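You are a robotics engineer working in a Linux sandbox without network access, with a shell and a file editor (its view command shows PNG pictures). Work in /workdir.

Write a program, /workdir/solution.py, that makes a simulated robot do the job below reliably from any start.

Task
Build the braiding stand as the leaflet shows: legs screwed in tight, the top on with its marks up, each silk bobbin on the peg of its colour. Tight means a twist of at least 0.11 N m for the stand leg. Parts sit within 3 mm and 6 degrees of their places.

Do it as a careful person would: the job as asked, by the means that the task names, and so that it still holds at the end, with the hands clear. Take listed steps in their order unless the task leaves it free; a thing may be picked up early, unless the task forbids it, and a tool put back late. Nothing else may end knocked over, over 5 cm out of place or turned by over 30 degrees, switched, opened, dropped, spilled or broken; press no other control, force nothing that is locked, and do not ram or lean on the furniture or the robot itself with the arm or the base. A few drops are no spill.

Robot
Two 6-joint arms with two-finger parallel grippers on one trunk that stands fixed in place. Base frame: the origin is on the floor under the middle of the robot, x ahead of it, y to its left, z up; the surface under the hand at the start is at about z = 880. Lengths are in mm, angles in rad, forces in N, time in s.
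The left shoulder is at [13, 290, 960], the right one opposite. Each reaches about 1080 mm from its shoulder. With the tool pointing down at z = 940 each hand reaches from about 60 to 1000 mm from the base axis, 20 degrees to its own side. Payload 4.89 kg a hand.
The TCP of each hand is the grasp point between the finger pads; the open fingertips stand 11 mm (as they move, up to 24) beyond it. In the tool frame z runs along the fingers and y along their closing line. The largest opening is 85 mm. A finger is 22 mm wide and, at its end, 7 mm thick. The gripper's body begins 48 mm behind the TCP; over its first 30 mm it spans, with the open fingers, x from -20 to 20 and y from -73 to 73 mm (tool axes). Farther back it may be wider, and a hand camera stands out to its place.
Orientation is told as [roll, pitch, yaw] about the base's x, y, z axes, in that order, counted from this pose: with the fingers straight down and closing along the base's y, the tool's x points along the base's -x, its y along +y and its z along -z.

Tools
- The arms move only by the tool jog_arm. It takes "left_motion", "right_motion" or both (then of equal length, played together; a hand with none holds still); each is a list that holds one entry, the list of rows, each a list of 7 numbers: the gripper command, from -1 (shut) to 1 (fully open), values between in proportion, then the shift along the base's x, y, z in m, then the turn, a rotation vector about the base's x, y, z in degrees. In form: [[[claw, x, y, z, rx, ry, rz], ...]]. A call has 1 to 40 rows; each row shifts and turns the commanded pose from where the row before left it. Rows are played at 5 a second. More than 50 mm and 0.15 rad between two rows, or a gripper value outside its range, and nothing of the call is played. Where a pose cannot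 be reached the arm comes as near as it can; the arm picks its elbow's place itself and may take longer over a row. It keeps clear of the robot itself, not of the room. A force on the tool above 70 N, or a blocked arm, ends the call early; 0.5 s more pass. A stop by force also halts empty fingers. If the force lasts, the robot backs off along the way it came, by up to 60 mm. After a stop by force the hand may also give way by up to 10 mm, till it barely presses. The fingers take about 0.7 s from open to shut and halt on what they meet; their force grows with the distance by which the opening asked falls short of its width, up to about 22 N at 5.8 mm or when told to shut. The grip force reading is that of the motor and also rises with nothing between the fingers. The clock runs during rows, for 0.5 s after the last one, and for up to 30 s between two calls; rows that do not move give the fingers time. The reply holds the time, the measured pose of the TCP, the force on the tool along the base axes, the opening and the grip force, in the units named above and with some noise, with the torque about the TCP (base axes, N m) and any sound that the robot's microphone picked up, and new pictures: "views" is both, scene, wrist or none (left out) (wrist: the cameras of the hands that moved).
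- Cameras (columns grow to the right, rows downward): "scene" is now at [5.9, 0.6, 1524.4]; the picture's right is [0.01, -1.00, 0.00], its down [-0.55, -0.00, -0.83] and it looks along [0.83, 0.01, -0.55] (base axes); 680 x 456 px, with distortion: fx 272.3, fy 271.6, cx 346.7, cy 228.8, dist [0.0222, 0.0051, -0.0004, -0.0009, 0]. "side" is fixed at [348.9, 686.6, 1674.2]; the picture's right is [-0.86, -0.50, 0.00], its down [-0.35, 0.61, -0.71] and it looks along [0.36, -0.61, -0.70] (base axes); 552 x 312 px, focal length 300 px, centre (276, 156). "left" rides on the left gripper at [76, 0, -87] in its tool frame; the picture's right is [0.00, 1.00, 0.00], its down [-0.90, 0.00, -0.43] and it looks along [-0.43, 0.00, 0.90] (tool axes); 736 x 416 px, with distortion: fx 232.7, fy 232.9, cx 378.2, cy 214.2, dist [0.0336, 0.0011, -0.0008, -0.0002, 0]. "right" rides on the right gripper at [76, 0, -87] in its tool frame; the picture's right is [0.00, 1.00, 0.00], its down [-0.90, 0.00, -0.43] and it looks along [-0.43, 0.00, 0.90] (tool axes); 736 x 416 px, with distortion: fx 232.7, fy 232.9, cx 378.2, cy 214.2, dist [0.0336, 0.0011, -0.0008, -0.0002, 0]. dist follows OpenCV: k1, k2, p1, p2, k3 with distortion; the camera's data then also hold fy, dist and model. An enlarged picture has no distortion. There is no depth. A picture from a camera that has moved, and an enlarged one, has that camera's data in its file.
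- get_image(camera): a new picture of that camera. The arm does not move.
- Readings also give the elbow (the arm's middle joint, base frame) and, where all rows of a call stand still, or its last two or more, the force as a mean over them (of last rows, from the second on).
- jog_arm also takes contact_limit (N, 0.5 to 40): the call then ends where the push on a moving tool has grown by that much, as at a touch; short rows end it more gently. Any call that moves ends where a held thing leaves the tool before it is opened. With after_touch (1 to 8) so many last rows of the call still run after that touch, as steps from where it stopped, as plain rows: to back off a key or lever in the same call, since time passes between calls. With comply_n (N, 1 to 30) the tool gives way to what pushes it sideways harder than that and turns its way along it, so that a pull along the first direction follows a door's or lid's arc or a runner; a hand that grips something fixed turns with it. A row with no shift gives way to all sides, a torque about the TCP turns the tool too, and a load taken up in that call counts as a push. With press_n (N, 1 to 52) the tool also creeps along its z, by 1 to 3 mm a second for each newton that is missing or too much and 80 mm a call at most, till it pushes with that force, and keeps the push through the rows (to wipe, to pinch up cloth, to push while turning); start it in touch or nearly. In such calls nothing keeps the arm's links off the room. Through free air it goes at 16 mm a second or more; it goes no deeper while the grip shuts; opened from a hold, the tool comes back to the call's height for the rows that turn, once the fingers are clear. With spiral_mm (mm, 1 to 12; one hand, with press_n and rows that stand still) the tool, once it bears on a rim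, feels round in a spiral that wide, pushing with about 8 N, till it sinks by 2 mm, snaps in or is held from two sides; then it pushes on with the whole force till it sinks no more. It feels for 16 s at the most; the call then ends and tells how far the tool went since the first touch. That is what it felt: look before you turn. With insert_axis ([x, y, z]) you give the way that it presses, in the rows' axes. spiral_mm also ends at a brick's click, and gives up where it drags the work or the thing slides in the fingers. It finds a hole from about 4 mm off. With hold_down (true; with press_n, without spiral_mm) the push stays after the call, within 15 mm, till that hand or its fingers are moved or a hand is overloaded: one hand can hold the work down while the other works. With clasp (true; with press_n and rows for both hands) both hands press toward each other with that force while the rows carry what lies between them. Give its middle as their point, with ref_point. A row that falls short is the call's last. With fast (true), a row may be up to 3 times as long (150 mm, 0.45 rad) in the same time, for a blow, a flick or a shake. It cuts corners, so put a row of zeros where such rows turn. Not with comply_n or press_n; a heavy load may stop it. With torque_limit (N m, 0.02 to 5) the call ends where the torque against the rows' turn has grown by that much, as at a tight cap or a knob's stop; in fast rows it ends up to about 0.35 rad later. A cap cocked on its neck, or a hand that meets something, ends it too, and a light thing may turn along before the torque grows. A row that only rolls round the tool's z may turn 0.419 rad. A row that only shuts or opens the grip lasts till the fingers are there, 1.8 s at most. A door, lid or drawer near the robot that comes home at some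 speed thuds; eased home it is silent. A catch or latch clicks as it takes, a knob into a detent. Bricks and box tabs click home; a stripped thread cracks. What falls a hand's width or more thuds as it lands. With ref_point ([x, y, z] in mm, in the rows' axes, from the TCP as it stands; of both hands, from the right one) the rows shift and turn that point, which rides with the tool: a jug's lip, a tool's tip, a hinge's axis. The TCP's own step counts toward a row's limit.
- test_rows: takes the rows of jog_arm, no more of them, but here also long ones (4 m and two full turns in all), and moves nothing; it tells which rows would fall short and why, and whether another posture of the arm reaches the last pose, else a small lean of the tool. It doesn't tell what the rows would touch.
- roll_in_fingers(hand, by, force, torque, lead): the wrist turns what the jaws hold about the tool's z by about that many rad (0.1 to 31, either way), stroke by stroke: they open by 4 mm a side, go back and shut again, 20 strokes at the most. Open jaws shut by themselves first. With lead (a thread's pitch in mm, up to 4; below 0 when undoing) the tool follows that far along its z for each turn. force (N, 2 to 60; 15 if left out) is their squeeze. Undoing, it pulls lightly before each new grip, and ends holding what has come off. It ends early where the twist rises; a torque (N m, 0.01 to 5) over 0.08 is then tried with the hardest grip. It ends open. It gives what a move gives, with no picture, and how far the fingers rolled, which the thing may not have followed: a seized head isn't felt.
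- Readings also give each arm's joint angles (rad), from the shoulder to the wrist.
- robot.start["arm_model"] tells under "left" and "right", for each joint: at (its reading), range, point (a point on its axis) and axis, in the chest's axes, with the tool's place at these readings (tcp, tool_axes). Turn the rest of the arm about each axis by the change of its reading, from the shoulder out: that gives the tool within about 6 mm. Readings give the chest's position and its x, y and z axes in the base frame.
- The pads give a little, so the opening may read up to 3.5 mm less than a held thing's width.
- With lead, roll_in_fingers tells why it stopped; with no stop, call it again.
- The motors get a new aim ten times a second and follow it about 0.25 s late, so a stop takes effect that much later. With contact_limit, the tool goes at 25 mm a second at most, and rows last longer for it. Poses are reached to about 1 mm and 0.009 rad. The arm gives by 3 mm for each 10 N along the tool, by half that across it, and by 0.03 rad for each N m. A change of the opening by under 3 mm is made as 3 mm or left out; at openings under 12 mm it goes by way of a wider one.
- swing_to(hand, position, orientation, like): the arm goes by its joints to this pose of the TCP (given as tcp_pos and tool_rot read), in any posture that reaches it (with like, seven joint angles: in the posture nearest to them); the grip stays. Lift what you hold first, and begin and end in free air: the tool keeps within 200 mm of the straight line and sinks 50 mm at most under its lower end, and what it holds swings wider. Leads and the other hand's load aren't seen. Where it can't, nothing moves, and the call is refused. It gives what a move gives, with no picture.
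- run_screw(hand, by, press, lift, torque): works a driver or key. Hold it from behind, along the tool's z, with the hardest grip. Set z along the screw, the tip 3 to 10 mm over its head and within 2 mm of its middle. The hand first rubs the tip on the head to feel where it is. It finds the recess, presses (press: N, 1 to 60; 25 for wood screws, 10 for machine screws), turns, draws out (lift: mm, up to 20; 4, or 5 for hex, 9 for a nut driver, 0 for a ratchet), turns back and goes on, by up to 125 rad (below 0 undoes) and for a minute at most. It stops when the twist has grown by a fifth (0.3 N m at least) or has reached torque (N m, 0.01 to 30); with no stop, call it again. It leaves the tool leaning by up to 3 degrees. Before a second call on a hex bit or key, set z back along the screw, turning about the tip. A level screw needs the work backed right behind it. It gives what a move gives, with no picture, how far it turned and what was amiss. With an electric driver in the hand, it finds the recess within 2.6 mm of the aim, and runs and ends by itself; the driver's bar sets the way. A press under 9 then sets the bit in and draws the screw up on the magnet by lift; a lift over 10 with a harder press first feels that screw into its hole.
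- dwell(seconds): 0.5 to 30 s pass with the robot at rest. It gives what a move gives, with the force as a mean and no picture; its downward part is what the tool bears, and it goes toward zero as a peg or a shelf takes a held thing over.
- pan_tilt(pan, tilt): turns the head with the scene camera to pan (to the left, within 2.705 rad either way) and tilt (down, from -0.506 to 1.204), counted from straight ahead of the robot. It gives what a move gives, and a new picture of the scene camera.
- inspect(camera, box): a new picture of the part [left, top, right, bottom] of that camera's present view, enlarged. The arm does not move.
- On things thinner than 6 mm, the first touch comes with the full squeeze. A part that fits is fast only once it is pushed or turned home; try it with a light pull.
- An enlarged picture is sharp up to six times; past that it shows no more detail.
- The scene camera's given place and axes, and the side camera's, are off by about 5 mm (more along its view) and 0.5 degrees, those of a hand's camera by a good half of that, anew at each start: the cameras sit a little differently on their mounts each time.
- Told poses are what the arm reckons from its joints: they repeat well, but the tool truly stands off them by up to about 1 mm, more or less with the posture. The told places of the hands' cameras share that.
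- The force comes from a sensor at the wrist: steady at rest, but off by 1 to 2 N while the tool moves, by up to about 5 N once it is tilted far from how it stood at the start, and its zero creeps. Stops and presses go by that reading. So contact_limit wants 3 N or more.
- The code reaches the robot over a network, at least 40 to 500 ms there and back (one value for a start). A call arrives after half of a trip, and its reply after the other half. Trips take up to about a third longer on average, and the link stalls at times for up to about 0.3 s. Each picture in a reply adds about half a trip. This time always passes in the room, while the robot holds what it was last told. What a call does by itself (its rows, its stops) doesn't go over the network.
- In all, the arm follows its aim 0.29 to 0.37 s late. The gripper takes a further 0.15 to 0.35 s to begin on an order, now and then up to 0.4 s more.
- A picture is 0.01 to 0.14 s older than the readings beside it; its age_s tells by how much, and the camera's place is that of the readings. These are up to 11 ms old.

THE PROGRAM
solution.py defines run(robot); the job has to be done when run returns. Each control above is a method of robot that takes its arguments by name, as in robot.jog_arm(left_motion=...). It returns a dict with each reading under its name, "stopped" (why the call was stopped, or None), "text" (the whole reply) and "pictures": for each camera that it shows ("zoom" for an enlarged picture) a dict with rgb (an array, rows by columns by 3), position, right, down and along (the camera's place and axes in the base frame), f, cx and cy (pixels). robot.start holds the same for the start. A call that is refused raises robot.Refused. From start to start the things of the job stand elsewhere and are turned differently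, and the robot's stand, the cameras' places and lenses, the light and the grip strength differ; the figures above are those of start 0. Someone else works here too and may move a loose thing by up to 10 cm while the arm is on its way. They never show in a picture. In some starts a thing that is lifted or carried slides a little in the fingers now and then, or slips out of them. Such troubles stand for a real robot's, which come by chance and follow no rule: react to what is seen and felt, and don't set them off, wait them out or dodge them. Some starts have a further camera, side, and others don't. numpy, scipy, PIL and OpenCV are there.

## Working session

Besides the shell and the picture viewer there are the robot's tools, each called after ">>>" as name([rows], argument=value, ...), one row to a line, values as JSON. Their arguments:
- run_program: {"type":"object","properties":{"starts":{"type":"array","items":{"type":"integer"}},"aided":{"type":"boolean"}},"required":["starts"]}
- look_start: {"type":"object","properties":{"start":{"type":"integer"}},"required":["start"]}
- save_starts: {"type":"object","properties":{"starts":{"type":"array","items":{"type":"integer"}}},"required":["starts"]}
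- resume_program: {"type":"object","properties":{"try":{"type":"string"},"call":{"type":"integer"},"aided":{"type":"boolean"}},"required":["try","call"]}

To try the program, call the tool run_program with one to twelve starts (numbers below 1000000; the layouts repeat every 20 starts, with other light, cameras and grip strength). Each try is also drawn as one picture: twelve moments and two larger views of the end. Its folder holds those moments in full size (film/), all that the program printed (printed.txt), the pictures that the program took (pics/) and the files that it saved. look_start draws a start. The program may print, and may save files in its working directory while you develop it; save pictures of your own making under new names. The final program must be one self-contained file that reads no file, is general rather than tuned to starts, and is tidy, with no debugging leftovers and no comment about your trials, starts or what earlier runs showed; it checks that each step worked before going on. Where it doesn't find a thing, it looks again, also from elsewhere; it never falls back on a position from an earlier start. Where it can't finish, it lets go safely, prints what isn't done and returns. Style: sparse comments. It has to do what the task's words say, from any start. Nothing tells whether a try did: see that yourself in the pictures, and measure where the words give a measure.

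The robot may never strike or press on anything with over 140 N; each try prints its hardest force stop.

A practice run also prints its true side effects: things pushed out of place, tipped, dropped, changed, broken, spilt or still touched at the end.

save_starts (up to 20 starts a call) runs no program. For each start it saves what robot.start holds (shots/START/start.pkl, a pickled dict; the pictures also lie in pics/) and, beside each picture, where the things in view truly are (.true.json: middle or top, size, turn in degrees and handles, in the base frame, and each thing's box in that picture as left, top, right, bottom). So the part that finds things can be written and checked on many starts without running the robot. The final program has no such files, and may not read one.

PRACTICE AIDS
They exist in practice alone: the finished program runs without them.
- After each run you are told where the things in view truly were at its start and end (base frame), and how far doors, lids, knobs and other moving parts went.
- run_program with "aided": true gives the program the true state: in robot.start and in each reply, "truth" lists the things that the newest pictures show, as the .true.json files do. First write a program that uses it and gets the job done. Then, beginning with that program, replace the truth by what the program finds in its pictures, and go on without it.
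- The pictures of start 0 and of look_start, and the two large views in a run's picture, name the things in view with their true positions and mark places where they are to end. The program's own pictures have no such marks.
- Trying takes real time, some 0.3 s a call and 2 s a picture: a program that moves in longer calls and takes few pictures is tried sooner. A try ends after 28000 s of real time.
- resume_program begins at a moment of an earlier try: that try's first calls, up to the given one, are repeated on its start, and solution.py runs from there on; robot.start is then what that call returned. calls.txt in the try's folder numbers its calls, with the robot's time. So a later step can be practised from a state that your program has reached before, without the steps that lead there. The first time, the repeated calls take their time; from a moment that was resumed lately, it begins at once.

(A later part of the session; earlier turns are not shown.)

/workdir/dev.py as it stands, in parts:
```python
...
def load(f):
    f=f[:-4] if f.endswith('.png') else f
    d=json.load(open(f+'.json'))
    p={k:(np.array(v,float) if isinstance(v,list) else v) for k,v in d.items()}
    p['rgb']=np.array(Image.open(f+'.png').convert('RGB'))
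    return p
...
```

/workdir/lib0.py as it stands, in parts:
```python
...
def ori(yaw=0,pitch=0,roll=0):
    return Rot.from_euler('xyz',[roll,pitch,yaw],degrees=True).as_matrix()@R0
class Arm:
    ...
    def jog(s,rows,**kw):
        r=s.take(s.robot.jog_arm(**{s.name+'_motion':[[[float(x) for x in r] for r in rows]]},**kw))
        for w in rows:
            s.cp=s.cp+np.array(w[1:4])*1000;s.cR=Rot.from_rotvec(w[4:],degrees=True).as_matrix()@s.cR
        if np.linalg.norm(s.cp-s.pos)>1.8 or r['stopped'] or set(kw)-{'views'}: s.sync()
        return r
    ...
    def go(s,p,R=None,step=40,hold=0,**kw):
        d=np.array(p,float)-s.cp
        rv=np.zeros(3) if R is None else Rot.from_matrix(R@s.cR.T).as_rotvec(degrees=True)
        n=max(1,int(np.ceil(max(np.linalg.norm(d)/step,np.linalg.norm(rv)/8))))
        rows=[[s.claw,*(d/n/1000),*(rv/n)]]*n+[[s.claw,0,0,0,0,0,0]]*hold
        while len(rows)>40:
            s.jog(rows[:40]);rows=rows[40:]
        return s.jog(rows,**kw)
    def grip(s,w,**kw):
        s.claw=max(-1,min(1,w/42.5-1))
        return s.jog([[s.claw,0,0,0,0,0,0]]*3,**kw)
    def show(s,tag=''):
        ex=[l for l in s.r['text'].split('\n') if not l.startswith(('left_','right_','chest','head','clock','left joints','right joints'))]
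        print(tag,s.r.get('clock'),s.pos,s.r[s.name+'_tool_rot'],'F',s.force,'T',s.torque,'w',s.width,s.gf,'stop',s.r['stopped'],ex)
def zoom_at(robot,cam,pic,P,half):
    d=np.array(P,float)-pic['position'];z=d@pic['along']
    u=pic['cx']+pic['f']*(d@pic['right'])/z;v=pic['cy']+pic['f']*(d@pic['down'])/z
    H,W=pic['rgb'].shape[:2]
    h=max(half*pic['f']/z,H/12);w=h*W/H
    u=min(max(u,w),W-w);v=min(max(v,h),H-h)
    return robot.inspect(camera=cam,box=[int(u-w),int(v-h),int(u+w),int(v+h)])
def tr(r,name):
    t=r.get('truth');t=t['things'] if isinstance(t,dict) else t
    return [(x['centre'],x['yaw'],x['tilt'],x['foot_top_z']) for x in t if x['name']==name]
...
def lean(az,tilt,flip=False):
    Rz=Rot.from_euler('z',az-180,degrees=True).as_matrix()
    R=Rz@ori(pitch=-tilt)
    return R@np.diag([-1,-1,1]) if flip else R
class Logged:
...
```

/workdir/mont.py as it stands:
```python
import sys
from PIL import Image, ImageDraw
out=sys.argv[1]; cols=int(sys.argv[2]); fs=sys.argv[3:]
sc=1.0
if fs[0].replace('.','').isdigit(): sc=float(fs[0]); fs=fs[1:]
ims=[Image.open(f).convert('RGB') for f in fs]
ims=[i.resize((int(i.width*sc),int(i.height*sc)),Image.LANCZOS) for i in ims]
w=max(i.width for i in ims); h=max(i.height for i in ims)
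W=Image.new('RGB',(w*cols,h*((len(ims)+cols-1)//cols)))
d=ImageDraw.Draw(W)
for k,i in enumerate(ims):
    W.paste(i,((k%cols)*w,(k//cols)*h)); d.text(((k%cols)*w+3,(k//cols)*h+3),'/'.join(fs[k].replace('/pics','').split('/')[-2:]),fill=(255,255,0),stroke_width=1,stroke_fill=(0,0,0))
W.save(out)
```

```bash
cd /workdir; for r in $(ls -d runs/*|tail -3); do echo $r; ls $r; cut -c1-2000 $r/printed.txt; done
```

```text
runs/007_start14
calls.txt
film
film.png
log.pkl
pics
printed.txt
solution.py
t0 1798458346.1379995
grip 47.4 [ 720.3 -124.4 1044.6] [0.0, -0.002, 0.0] F [ 0.1 -0.3  1.3] T [0.06 0.02 0.01] w 23.9 43.7 stop None []
touch 55.0 [ 514.9  102.8 1055.6] [0.002, -0.002, 0.0] F [-0.4 -0.2  0.6] T [0.07 0.01 0.01] w 23.9 43.7 stop stopped in row 6 (right hand): the force on the tool changed by as much as was asked; the commanded pose now lies on the row's line, as far along as the tool got ["stopped in row 6 (right hand): the force on the tool changed by as much as was asked; the commanded pose now lies on the row's line, as far along as the tool got"]
turn 2.29 2.951 57.0 [ 515.   102.7 1055.4] [0.0, -0.005, -2.292] F [-2.2 -0.7  0.8] T [-0.01  0.15  0.03] w 23.9 44.0 stop None []
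back 61.5 [ 515.3  102.8 1055.4] [-0.002, -0.002, -2.669] F [-0.1 -0.2 -0.3] T [0.01 0.   0.  ] w 33.1 0.0 stop None []
turn 8.21 2.958 65.9 [ 515.3  103.  1054.3] [-0.002, 0.0, -2.299] F [0.2 0.3 0.6] T [-0.06  0.04  0.02] w 23.6 43.5 stop None []
back 70.4 [ 515.5  102.7 1053.6] [-0.002, 0.0, -2.67] F [ 0.2 -0.4  0.4] T [0.04 0.04 0.02] w 33.1 0.0 stop None []
turn 14.11 2.953 75.1 [ 515.3  103.  1052.7] [-0.002, 0.002, -2.295] F [ 0.4 -0.1  1.1] T [-0.01  0.03  0.03] w 23.2 43.8 stop None []
back 79.5 [ 515.3  102.6 1052.8] [-0.005, -0.002, -2.674] F [ 0.5 -0.3  0.4] T [0.04 0.06 0.  ] w 32.7 0.0 stop None []
turn 20.02 2.957 84.2 [ 515.3  103.  1051.5] [-0.005, -0.004, -2.298] F [-2.  -0.9  3.9] T [-0.07  0.16  0.03] w 23.9 43.4 stop None []
back 89.1 [ 515.8  103.  1050.5] [-0.002, -0.005, -2.669] F [ 0.1 -0.3  1.1] T [0.04 0.01 0.  ] w 33.1 0.0 stop None []
turn 23.00 0.024 92.4 [ 514.9  102.5 1050.3] [0.0, 0.002, 0.635] F [-3.4 -1.  -0.2] T [-0.02 -0.01  0.03] w 23.9 43.9 stop None []
([515.0, 103.0, 995.0], 33.0, 0, [907.0, 1083.0])
turn 25.06 2.079 97.5 [ 514.9  104.2 1049.9] [-0.002, -0.002, -1.417] F [ 0.1 -0.4  0.3] T [ 0.11  0.   -0.19] w 23.9 43.5 stop stopped in row 20 (right hand): the torque grew by the amount asked; the commanded pose is now the measured one ['stopped in row 20 (right hand): the torque grew by the amount asked; the commanded pose is now the measured one']
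([515.0, 103.0, 994.0], -84.0, 0, [906.0, 1082.0])
dwell 100.2 [ 514.9  104.2 1049.9] [-0.002, -0.002, -1.412] F [-0.1 -0.2  0.5] T [ 0.09 -0.03 -0.14] w 23.9 44.1 stop None []
[([515.0, 103.0, 994.0], -85.0, 0, [906.0, 1082.0]), ([720.0, -185.0, 988.0], -90.0, 0, [900.0, 1076.0]), ([720.0, -245.0, 988.0], -90.0, 0, [900.0, 1076.0]), ([720.0, -305.0, 988.0], -90.0, 0, [900.0, 1076.0])] [([552.0, 66.0, 917.0], -91.0, 0, [892.0, 942.0])]
1 jog_ 7.1/2.6; 2 jog_ 7.9/2.6; 3 get_ 2.8/0.0; 4 insp 2.4/0.0; 5 insp 2.2/0.0; 6 insp 2.2/0.0; 7 jog_ 12.7/4.9; 8 insp 2.2/0.0; 9 jog_ 13.5/4.1; 10 insp 2.7/0.0; 11 jog_ 7.7/2.4; 12 insp 2.2/0.0; 13 jog_ 12.2/3.7; 14 insp 2.6/0.0; 15 jog_ 7.5/3.3; 16 jog_ 13.2/4.1; 17 insp 2.5/0.0; 18 jog_ 13.0/4.1; 19 insp 2.3/0.0; 20 jog_ 6.4/2.3; 21 insp 2.8/0.0; 22 jog_ 11.0/3.8; 23 jog_ 7.4/2.0; 24 insp 2.7/0.0; 25 jog_ 8.2/2.6; 26 insp 2.0/0.0; 27 jog_ 7.9/2.8; 28 jog_ 17.1/2.1; 29 jog_ 10.2/1.5; 30 jog_ 10.9/2.6; 31 jog_ 6.2/1.0; 32 insp 2.4/0.0; 33 jog_ 15.4/2.5; 34 jog_ 25.1/2.0; 35 jog_ 17.7/4.5; 36 jog_ 38.7/4.4; 37 jog_ 15.8/4.5; 38 jog_ 52.4/4.7; 39 jog_ 22.5/4.4; 40 jog_ 51.7/4.7; 41 jog_ 21.3/4.9; 42 jog_ 25.5/3.3; 43 get_ 3.5/0.0; 44 jog_ 49.6/5.1; 45 get_ 4.3/0.0; 46 dwel 12.7/1.5; 47 dwel 10.9/1.2; 48 jog_ 9.5/1.9; 49 jog_ 3.9/1.3; 50 jog_ 11.2/3.0; 51 insp 2.0/0.0; t1 1798458954.0379412
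runs/007_start2
calls.txt
film
film.png
log.pkl
pics
printed.txt
solution.py
t0 1798458345.8928092
hold 26.1 [602.5 290.9 941.2] [0.0, -0.613, -1.57] F [-4.4  0.6 20.4] T [-0.37  0.13  0.03] w 0.0 22.1 stop None []
grip 47.2 [ 770.3  -24.4 1045. ] [0.004, -0.002, -0.002] F [0.3 0.  0.2] T [0.   0.04 0.  ] w 24.1 31.2 stop None []
touch 53.9 [ 565.7  202.2 1055.9] [0.004, -0.002, -0.002] F [-0.5 -0.1 -0.4] T [0.02 0.06 0.01] w 24.1 32.0 stop stopped in row 6 (right hand): the force on the tool changed by as much as was asked; the commanded pose now lies on the row's line, as far along as the tool got ["stopped in row 6 (right hand): the force on the tool changed by as much as was asked; the commanded pose now lies on the row's line, as far along as the tool got"]
turn 2.23 2.95 55.8 [ 564.7  202.  1055.5] [0.002, -0.005, -2.227] F [-4.5 -4.3 -0.4] T [-0.06  0.03  0.03] w 24.1 31.6 stop None []
back 60.7 [ 565.7  202.2 1055.4] [0.003, -0.002, -2.604] F [ 0.4  0.1 -0.1] T [-0.01  0.07 -0.01] w 33.6 0.1 stop None []
turn 8.14 2.951 64.9 [ 565.2  202.4 1053.6] [0.002, 0.0, -2.229] F [-2.1 -0.2  0.4] T [-0.03  0.06  0.04] w 23.5 32.1 stop None []
back 69.2 [ 565.6  202.5 1053.5] [0.003, 0.005, -2.607] F [0.6 0.  0.4] T [-0.01  0.07  0.  ] w 33.3 0.0 stop None []
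turn 14.05 2.957 73.4 [ 565.5  202.5 1052.6] [0.002, 0.004, -2.234] F [-1.7  0.1  1.7] T [-0.02  0.05  0.02] w 23.2 31.5 stop None []
back 77.7 [ 565.4  202.9 1052.3] [0.002, -0.002, -2.609] F [ 0.1 -0.2  0. ] T [0.03 0.   0.  ] w 33.3 0.1 stop None []
turn 19.95 2.95 82.1 [ 565.4  202.9 1050.5] [0.0, 0.003, -2.229] F [0.9 0.6 0.2] T [-0.01 -0.03 -0.01] w 24.1 31.8 stop None []
back 86.5 [ 565.5  202.1 1050.4] [0.002, 0.0, -2.611] F [0.1 0.  0.3] T [-0.01  0.01  0.  ] w 33.6 0.0 stop None []
turn 23.00 0.105 89.4 [ 564.5  202.2 1050.6] [0.0, 0.002, 0.616] F [-1.6 -2.7  2.2] T [-0.04 -0.01  0.02] w 24.1 31.7 stop None []
([565.0, 202.0, 994.0], 33.0, 0, [906.0, 1082.0])
turn 25.06 2.159 94.2 [ 565.2  202.7 1050.2] [0.0, 0.003, -1.438] F [-2.4  0.4  0.5] T [-0.03  0.   -0.2 ] w 24.1 31.6 stop stopped in row 19 (right hand): the torque grew by the amount asked; the commanded pose is now the measured one ['stopped in row 19 (right hand): the torque grew by the amount asked; the commanded pose is now the measured one']
([565.0, 202.0, 994.0], -85.0, 0, [906.0, 1082.0])
dwell 96.5 [ 565.2  202.7 1050.2] [0.0, 0.004, -1.436] F [-2.6  0.2  0.4] T [-0.04  0.03 -0.18] w 24.1 32.0 stop None []
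[([565.0, 202.0, 994.0], -85.0, 0, [906.0, 1082.0]), ([770.0, -85.0, 988.0], -90.0, 0, [900.0, 1076.0]), ([770.0, -145.0, 988.0], -90.0, 0, [900.0, 1076.0]), ([770.0, -205.0, 988.0], -90.0, 0, [900.0, 1076.0])] [([602.0, 165.0, 917.0], -90.0, 0, [892.0, 942.0])]
1 jog_ 7.8/2.6; 2 jog_ 7.8/2.7; 3 get_ 2.4/0.0; 4 insp 1.7/0.0; 5 insp 1.4/0.0; 6 insp 1.5/0.0; 7 jog_ 11.9/3.6; 8 insp 1.5/0.0; 9 jog_ 12.1/3.6; 10 insp 2.0/0.0; 11 jog_ 6.9/1.8; 12 insp 1.4/0.0; 13 jog_ 10.4/3.2; 14 insp 1.4/0.0; 15 jog_ 8.9/3.2; 16 jog_ 6.4/2.3; 17 jog_ 8.2/1.4; 18 jog_ 15.0/1.7; 19 jog_ 57.4/4.5; 20 insp 3.1/0.0; 21 jog_ 46.5/3.6; 22 insp 2.5/0.0; 23 jog_ 32.2/2.6; 24 insp 2.8/0.0; 25 jog_ 37.5/3.2; 26 jog_ 18.4/1.9; 27 insp 3.2/0.0; 28 jog_ 24.5/2.1; 29 insp 2.3/0.0; 30 jog_ 17.1/1.4; 31 jog_ 22.4/1.8; 32 jog_ 17.9/1.3; 33 jog_ 33.2/2.5; 34 jog_ 12.6/0.8; 35 insp 2.2/0.0; 36 jog_ 23.5/2.1; 37 jog_ 21.8/1.9; 38 jog_ 53.5/4.9; 39 jog_ 47.8/4.2; 40 jog_ 40.7/4.3; 41 jog_ 45.1/4.2; 42 jog_ 43.7/4.3; 43 jog_ 53.1/4.4; 44 jog_ 49.7/4.4; 45 jog_ 33.4/2.9; 46 get_ 2.1/0.0; 47 jog_ 61.6/4.8; 48 get_ 2.8/0.0; 49 dwel 14.0/1.2; 50 dwel 14.0/1.1; 51 jog_ 23.3/1.6; 52 jog_ 15.1/1.1; 53 jog_ 43.9/3.0; 54 insp 3.9/0.0; t1 1798459383.7076716
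runs/007_start5
calls.txt
film
film.png
log.pkl
pics
printed.txt
solution.py
t0 1798458345.5558808
grip 45.6 [ 769.9 -175.3 1045.1] [0.0, -0.001, 0.004] F [ 0.1  0.1 -0.3] T [-0.03  0.01  0.  ] w 23.9 37.6 stop None []
touch 52.5 [ 565.    52.3 1056.1] [0.0, -0.002, 0.003] F [ 0.5 -0.4 -0.2] T [-0.02  0.06  0.01] w 23.9 38.3 stop stopped in row 6 (right hand): the force on the tool changed by as much as was asked; the commanded pose now lies on the row's line, as far along as the tool got ["stopped in row 6 (right hand): the force on the tool changed by as much as was asked; the commanded pose now lies on the row's line, as far along as the tool got"]
turn 2.40 2.951 54.4 [ 565.1   52.2 1055.7] [-0.002, 0.0, -2.395] F [-0.1  0.7 -0.5] T [-0.02 -0.03  0.01] w 23.9 37.9 stop None []
back 58.8 [ 565.1   52.3 1055.3] [0.0, 0.0, -2.774] F [ 0.6 -0.3 -0.8] T [0.03 0.09 0.01] w 33.7 0.0 stop None []
turn 8.30 2.955 63.3 [ 565.    52.3 1054.1] [0.0, 0.002, -2.398] F [ 0.6  0.2 -0.8] T [0.01 0.07 0.03] w 23.6 37.2 stop None []
back 67.7 [ 565.3   52.  1053.7] [0.0, -0.002, -2.772] F [ 0.1  0.3 -0.6] T [-0.02  0.01  0.  ] w 33.1 0.0 stop None []
turn 14.21 2.953 72.2 [ 564.9   52.1 1052.8] [0.0, -0.002, -2.396] F [ 0.   0.4 -0.2] T [-0.02  0.01  0.01] w 23.2 37.9 stop None []
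back 76.6 [ 565.2   52.  1052.3] [0.0, -0.002, -2.772] F [ 0.2 -0.1 -0.8] T [ 0.03  0.03 -0.01] w 32.8 0.0 stop None []
turn 20.12 2.955 81.3 [ 565.1   52.3 1051.4] [0.0, -0.002, -2.398] F [-0.1  0.5 -0.4] T [ 0.   -0.03  0.01] w 23.9 37.7 stop None []
back 85.7 [ 565.    52.1 1050.6] [0.0, -0.002, -2.77] F [ 0.2  0.5 -1.4] T [-0.07  0.02 -0.01] w 33.1 0.1 stop None []
turn 23.01 -0.072 88.6 [ 564.9   52.1 1050.3] [0.002, 0.0, 0.629] F [ 0.1  0.3 -1.1] T [-0.05  0.03  0.02] w 23.9 37.8 stop None []
([565.0, 52.0, 995.0], 33.0, 0, [907.0, 1083.0])
turn 25.04 1.963 93.4 [ 564.8   52.2 1049.9] [0.0, 0.0, -1.407] F [-0.3  0.2  0. ] T [-0.02 -0.01 -0.21] w 23.9 37.6 stop stopped in row 19 (right hand): the torque grew by the amount asked; the commanded pose is now the measured one ['stopped in row 19 (right hand): the torque grew by the amount asked; the commanded pose is now the measured one']
([565.0, 52.0, 994.0], -84.0, 0, [906.0, 1082.0])
dwell 96.0 [ 564.8   52.2 1049.9] [0.0, 0.0, -1.405] F [-0.6  0.2 -0.1] T [-0.02 -0.08 -0.17] w 23.9 38.3 stop None []
[([565.0, 52.0, 994.0], -84.0, 0, [906.0, 1082.0]), ([770.0, -235.0, 988.0], -90.0, 0, [900.0, 1076.0]), ([770.0, -295.0, 988.0], -90.0, 0, [900.0, 1076.0]), ([770.0, -355.0, 988.0], -90.0, 0, [900.0, 1076.0])] [([602.0, 15.0, 917.0], -90.0, 0, [892.0, 942.0])]
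1 jog_ 9.0/3.1; 2 jog_ 7.9/2.6; 3 get_ 3.1/0.0; 4 insp 2.1/0.0; 5 insp 1.8/0.0; 6 insp 2.0/0.0; 7 jog_ 15.8/5.5; 8 insp 2.2/0.0; 9 jog_ 15.6/4.7; 10 insp 1.7/0.0; 11 jog_ 6.8/2.1; 12 insp 2.1/0.0; 13 jog_ 11.1/3.5; 14 insp 1.8/0.0; 15 jog_ 8.1/3.4; 16 jog_ 12.9/4.0; 17 insp 1.6/0.0; 18 jog_ 12.7/3.9; 19 insp 2.5/0.0; 20 jog_ 6.4/2.0; 21 insp 2.0/0.0; 22 jog_ 8.9/3.5; 23 jog_ 7.3/2.0; 24 insp 1.8/0.0; 25 jog_ 4.7/1.4; 26 insp 1.7/0.0; 27 jog_ 4.2/1.7; 28 jog_ 17.1/2.2; 29 jog_ 9.1/1.3; 30 jog_ 11.0/2.4; 31 jog_ 5.9/0.9; 32 insp 2.0/0.0; 33 jog_ 16.6/2.3; 34 jog_ 25.1/1.9; 35 jog_ 19.4/4.4; 36 jog_ 41.3/4.5; 37 jog_ 17.1/4.4; 38 jog_ 52.3/4.5; 39 jog_ 22.3/4.4; 40 jog_ 50.7/4.7; 41 jog_ 20.1/4.4; 42 jog_ 30.1/2.9; 43 get_ 3.2/0.0; 44 jog_ 46.2/4.8; 45 get_ 3.4/0.0; 46 dwel 11.9/1.4; 47 dwel 11.2/1.2; 48 jog_ 8.6/1.8; 49 jog_ 2.8/1.1; 50 jog_ 9.2/2.9; 51 insp 1.5/0.0; t1 1798458941.9028754
```

```bash
cd /workdir; python3 -c "
import pickle
log=pickle.load(open('runs/007_start14/log.pkl','rb'))
for l in log:
    r=l['reply'];t=r.get('truth') or []
    x=[(a['centre'],a['yaw']) for a in t if a['name']=='leaflet']
    if l['name']=='jog_arm' and l['n']<33: print(l['n'],r['clock'],r['left_tcp_pos'],r['right_tcp_pos'],r['right_force'],x)
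"; ls runs/007_start14/pics/*png | xargs -n1 basename | tr '\n' ' '; python3 mont.py v/a.png 3 0.8 runs/007_start2/pics/*zoom.png
```

```text
1 2.6 [329.5, 519.3, 1199.6] [503.5, -245.8, 1231.5] [0.2, -0.4, 0.1] []
2 5.2 [329.8, 520.5, 1199.6] [329.4, -519.9, 1199.5] [0.4, -0.3, 0.5] []
7 10.1 [551.6, 64.9, 1115.0] [329.5, -520.1, 1199.7] [0.6, 0.1, 0.3] [([896.0, -71.0, 1013.0], -92.0)]
9 14.2 [552.2, 65.2, 1025.4] [329.7, -520.0, 1199.7] [0.3, 0.3, 0.1] [([896.0, -71.0, 1013.0], -92.0)]
11 16.6 [552.2, 65.7, 1006.1] [329.7, -520.0, 1199.7] [0.2, -0.1, 0.3] [([896.0, -71.0, 1013.0], -92.0)]
13 20.3 [682.0, 365.6, 1095.7] [329.7, -520.1, 1199.6] [0.2, -0.3, 0.3] []
15 23.6 [330.1, 520.0, 1199.7] [329.7, -520.0, 1199.7] [-0.3, 0.2, -0.2] []
16 27.7 [330.0, 520.0, 1199.7] [552.4, 65.7, 1116.4] [0.5, 0.0, 0.3] [([896.0, -71.0, 1013.0], -92.0)]
18 31.8 [330.2, 520.1, 1199.6] [552.9, 65.6, 1027.1] [0.0, -0.3, 0.5] [([896.0, -71.0, 1013.0], -92.0)]
20 34.1 [330.1, 520.0, 1199.6] [552.0, 65.4, 1007.0] [-1.2, -0.8, 0.4] [([896.0, -71.0, 1013.0], -92.0)]
22 37.9 [330.1, 520.1, 1199.6] [551.8, -34.3, 1147.5] [1.1, 0.2, 0.0] [([896.0, -71.0, 1013.0], -92.0)]
23 39.9 [330.1, 520.1, 1199.6] [700.3, -184.6, 1148.0] [0.3, 0.0, 0.9] [([896.0, -71.0, 1013.0], -92.0)]
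25 42.5 [330.1, 520.0, 1199.7] [720.3, -125.7, 1110.3] [0.4, -0.5, 0.1] [([896.0, -71.0, 1013.0], -92.0)]
27 45.3 [330.1, 520.0, 1199.7] [720.3, -124.5, 1044.6] [0.4, 0.0, 0.9] [([896.0, -71.0, 1013.0], -92.0)]
28 47.4 [330.1, 520.0, 1199.6] [720.3, -124.4, 1044.6] [0.1, -0.3, 1.3] [([896.0, -71.0, 1013.0], -92.0)]
29 48.9 [330.2, 520.0, 1199.6] [720.5, -124.5, 1101.4] [-0.3, -0.5, 0.3] [([896.0, -71.0, 1013.0], -92.0)]
30 51.5 [329.9, 520.2, 1199.6] [515.4, 103.2, 1100.9] [0.1, 0.3, -0.9] [([896.0, -71.0, 1013.0], -92.0)]
31 52.5 [330.1, 520.0, 1199.6] [515.7, 103.1, 1068.0] [0.1, -0.5, 0.0] [([896.0, -71.0, 1013.0], -92.0)]
000_left.png 000_right.png 000_scene.png 000_side.png 004_scene.png 005_zoom.png 006_zoom.png 007_zoom.png 008_left.png 009_zoom.png 010_left.png 012_zoom.png 013_left.png 014_zoom.png 015_left.png 017_zoom.png 019_right.png 021_zoom.png 022_right.png 023_zoom.png 024_right.png 026_zoom.png 028_right.png 030_zoom.png 031_right.png 032_zoom.png 039_right.png 040_zoom.png 056_right.png 059_right.png 065_right.png 066_zoom.png 
```

View /workdir/v/a.png

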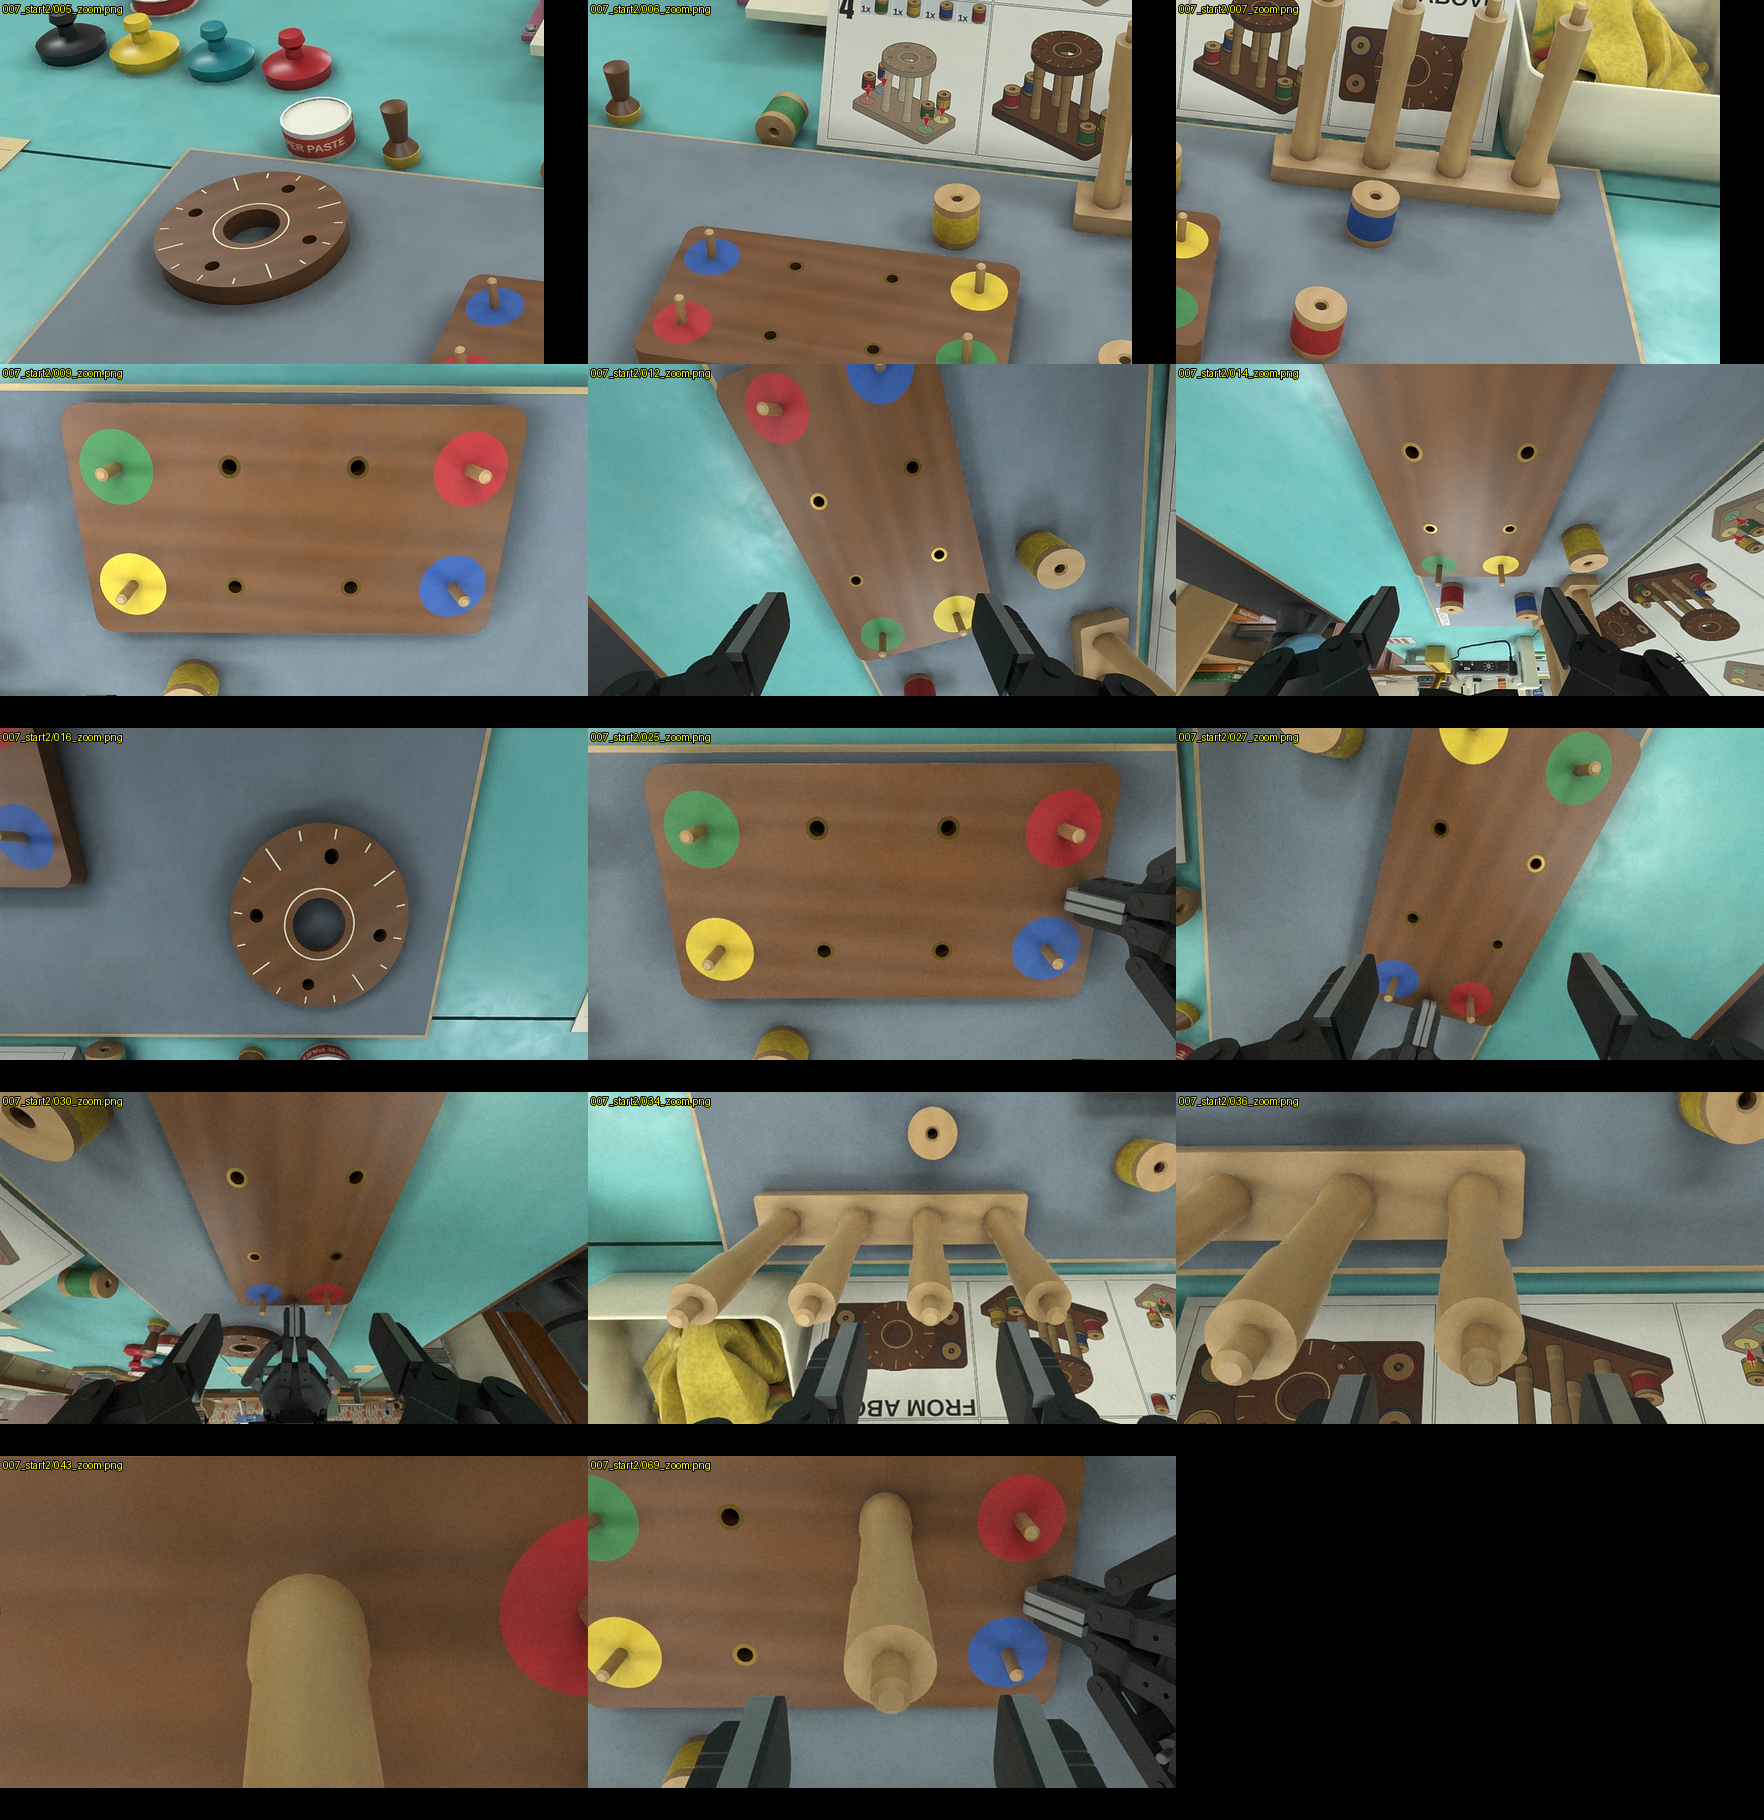

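```bash
cd /workdir; cat lib0.py > solution.py; cat >> solution.py <<'E'
def run(robot):
    robot=Logged(robot);st=robot.start;t0=time.time()
    L=Arm(robot,'left',st);A=Arm(robot,'right',st)
    import sys;sys.stdout=open('out.txt','w',buffering=1)
    CAM=np.array([76,0,-87.]);AIM=np.array([-0.17,0,0.985])
    L.go([330,520,1200],ori());A.go([330,-520,1200],ori())
    r=robot.get_image(camera='scene');sc=r['pictures']['scene']
    B=np.array(tr(r,'braiding stand base')[0][0]);B[2]=916
    top=tr(r,'round stand top')[0];bobs=tr(r,'silk bobbin')
    for dy in (300,0,-300): zoom_at(robot,'scene',sc,B+[100,dy,30],170)
    def view(H,p,R,tg,half,**kw):
        r=H.go(p,R,views='wrist',**kw);zoom_at(robot,H.name,r['pictures'][H.name],tg,half)
    def aim(H,P,R,D,half): view(H,P-R@(CAM+D*AIM),R,P,half)
    for H,sg in ((L,1),(A,-1)):
        aim(H,B,lean(180,15),260,100)
        aim(H,B,lean(sg*90,-25)if 0 else ori(yaw=-sg*100,pitch=25),230,130)
        aim(H,B,ori(yaw=sg*30,pitch=0),230,130)
        if H is L:
            T=np.array(top[0]);T[2]=910
            aim(H,T,ori(),220,90)
            g=T+[0,46.5,4.5];L.claw=72/42.5-1
            view(L,g+[0,0,30],ori(),T,90)
            L.go(g,step=5,contact_limit=6,views='wrist');L.show('down')
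            L.grip(0);L.show('top grip');print(tr(robot.get_image(camera='left'),'round stand top'))
            view(L,g+[0,0,40],ori(),T+[0,0,40],90,step=15);L.show('top up');print(tr(L.r,'round stand top'))
            view(L,g+[-30,0,180],ori(yaw=-35),T+[-30,0,180],90);L.show('top up');print(tr(L.r,'round stand top'))
            L.go(g+[0,0,10],ori());L.go(g+[0,0,-4],step=4,contact_limit=5);L.show('put');L.grip(72);L.go(L.pos+[0,0,60])
            ly=[b for b in bobs if b[2]>45]
            if ly:
                P=np.array(ly[0][0]);print(ly)
                aim(L,P+[0,20,0],ori(),260,50);aim(L,P,lean(170,35),200,40);aim(L,P,lean(60,35),200,40)
                L.go(L.pos+[0,0,100])
            L.go([330,520,1200],ori())
    A.claw=54/42.5-1
    up=[np.array(b[0]) for b in bobs if b[2]<45]
    b=min(up,key=lambda p:p[0]-B[0]+0.3*abs(p[1]-B[1]+200));print('bob',b-B)
    R=lean(180 if b[1]-B[1]<-150 else -160,22)
    g=np.array([b[0],b[1],924.])
    A.go(g+[-30,0,200],R) if b[0]-B[0]<90 else A.go(g+[-60,0,200],R)
    view(A,g+[-5,0,55],R,b,45)
    view(A,g,R,b,35,step=15);A.show('down')
    A.grip(0);A.show('bob grip')
    view(A,g+[0,0,65],R,b+[0,0,65],35,step=20);A.show();print(tr(A.r,'silk bobbin'))
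    R2=lean(-110,22);p=B+[-36,-102,32]
    view(A,p+[0,0,42],R2,p,45);print(tr(A.r,'silk bobbin'))
    view(A,p+[0,0,31],R2,p,45);print(tr(A.r,'silk bobbin'))
    A.go(p+[0,0,-4],step=5,contact_limit=4,views='wrist');A.show('peg');print(tr(A.r,'silk bobbin'))
    A.grip(54);view(A,p+[0,0,55],R2,p,45);print(tr(A.r,'silk bobbin'))
    A.claw=44/42.5-1
    A.go(B+[0,-150,230],ori())
    leg=B+[168,-190,0]
    view(A,leg+[0,0,195],ori(),leg+[0,0,80],60)
    A.go(leg+[0,0,129],step=25,views='wrist');A.grip(0);A.show('grip')
    view(A,leg+[0,0,185],ori(),leg+[0,0,140],70,step=25)
    k=int(top[1])%4
    A.go(leg+[[-10,0,185],[-70,0,185],[-130,150,185],[-140,-60,185]][k])
    A.jog([[0.3,0,0,0,0,0,0]]+[[0.3,0,0.003,0,0,0,0]]*3+[[0.3,0,0,0.03,0,0,0]]*3);A.claw=.3;A.show('drop')
    aim(A,B+[50,-150,0],ori(),380,200);print(tr(A.r,'stand leg'))
    A.go([330,-520,1200],ori())
    for dy in (0,-300): r=zoom_at(robot,'scene',sc,B+[100,dy,30],170)
    print(tr(r,'stand leg'))
    print('real',time.time()-t0)
E
```

```text
(no output)
```

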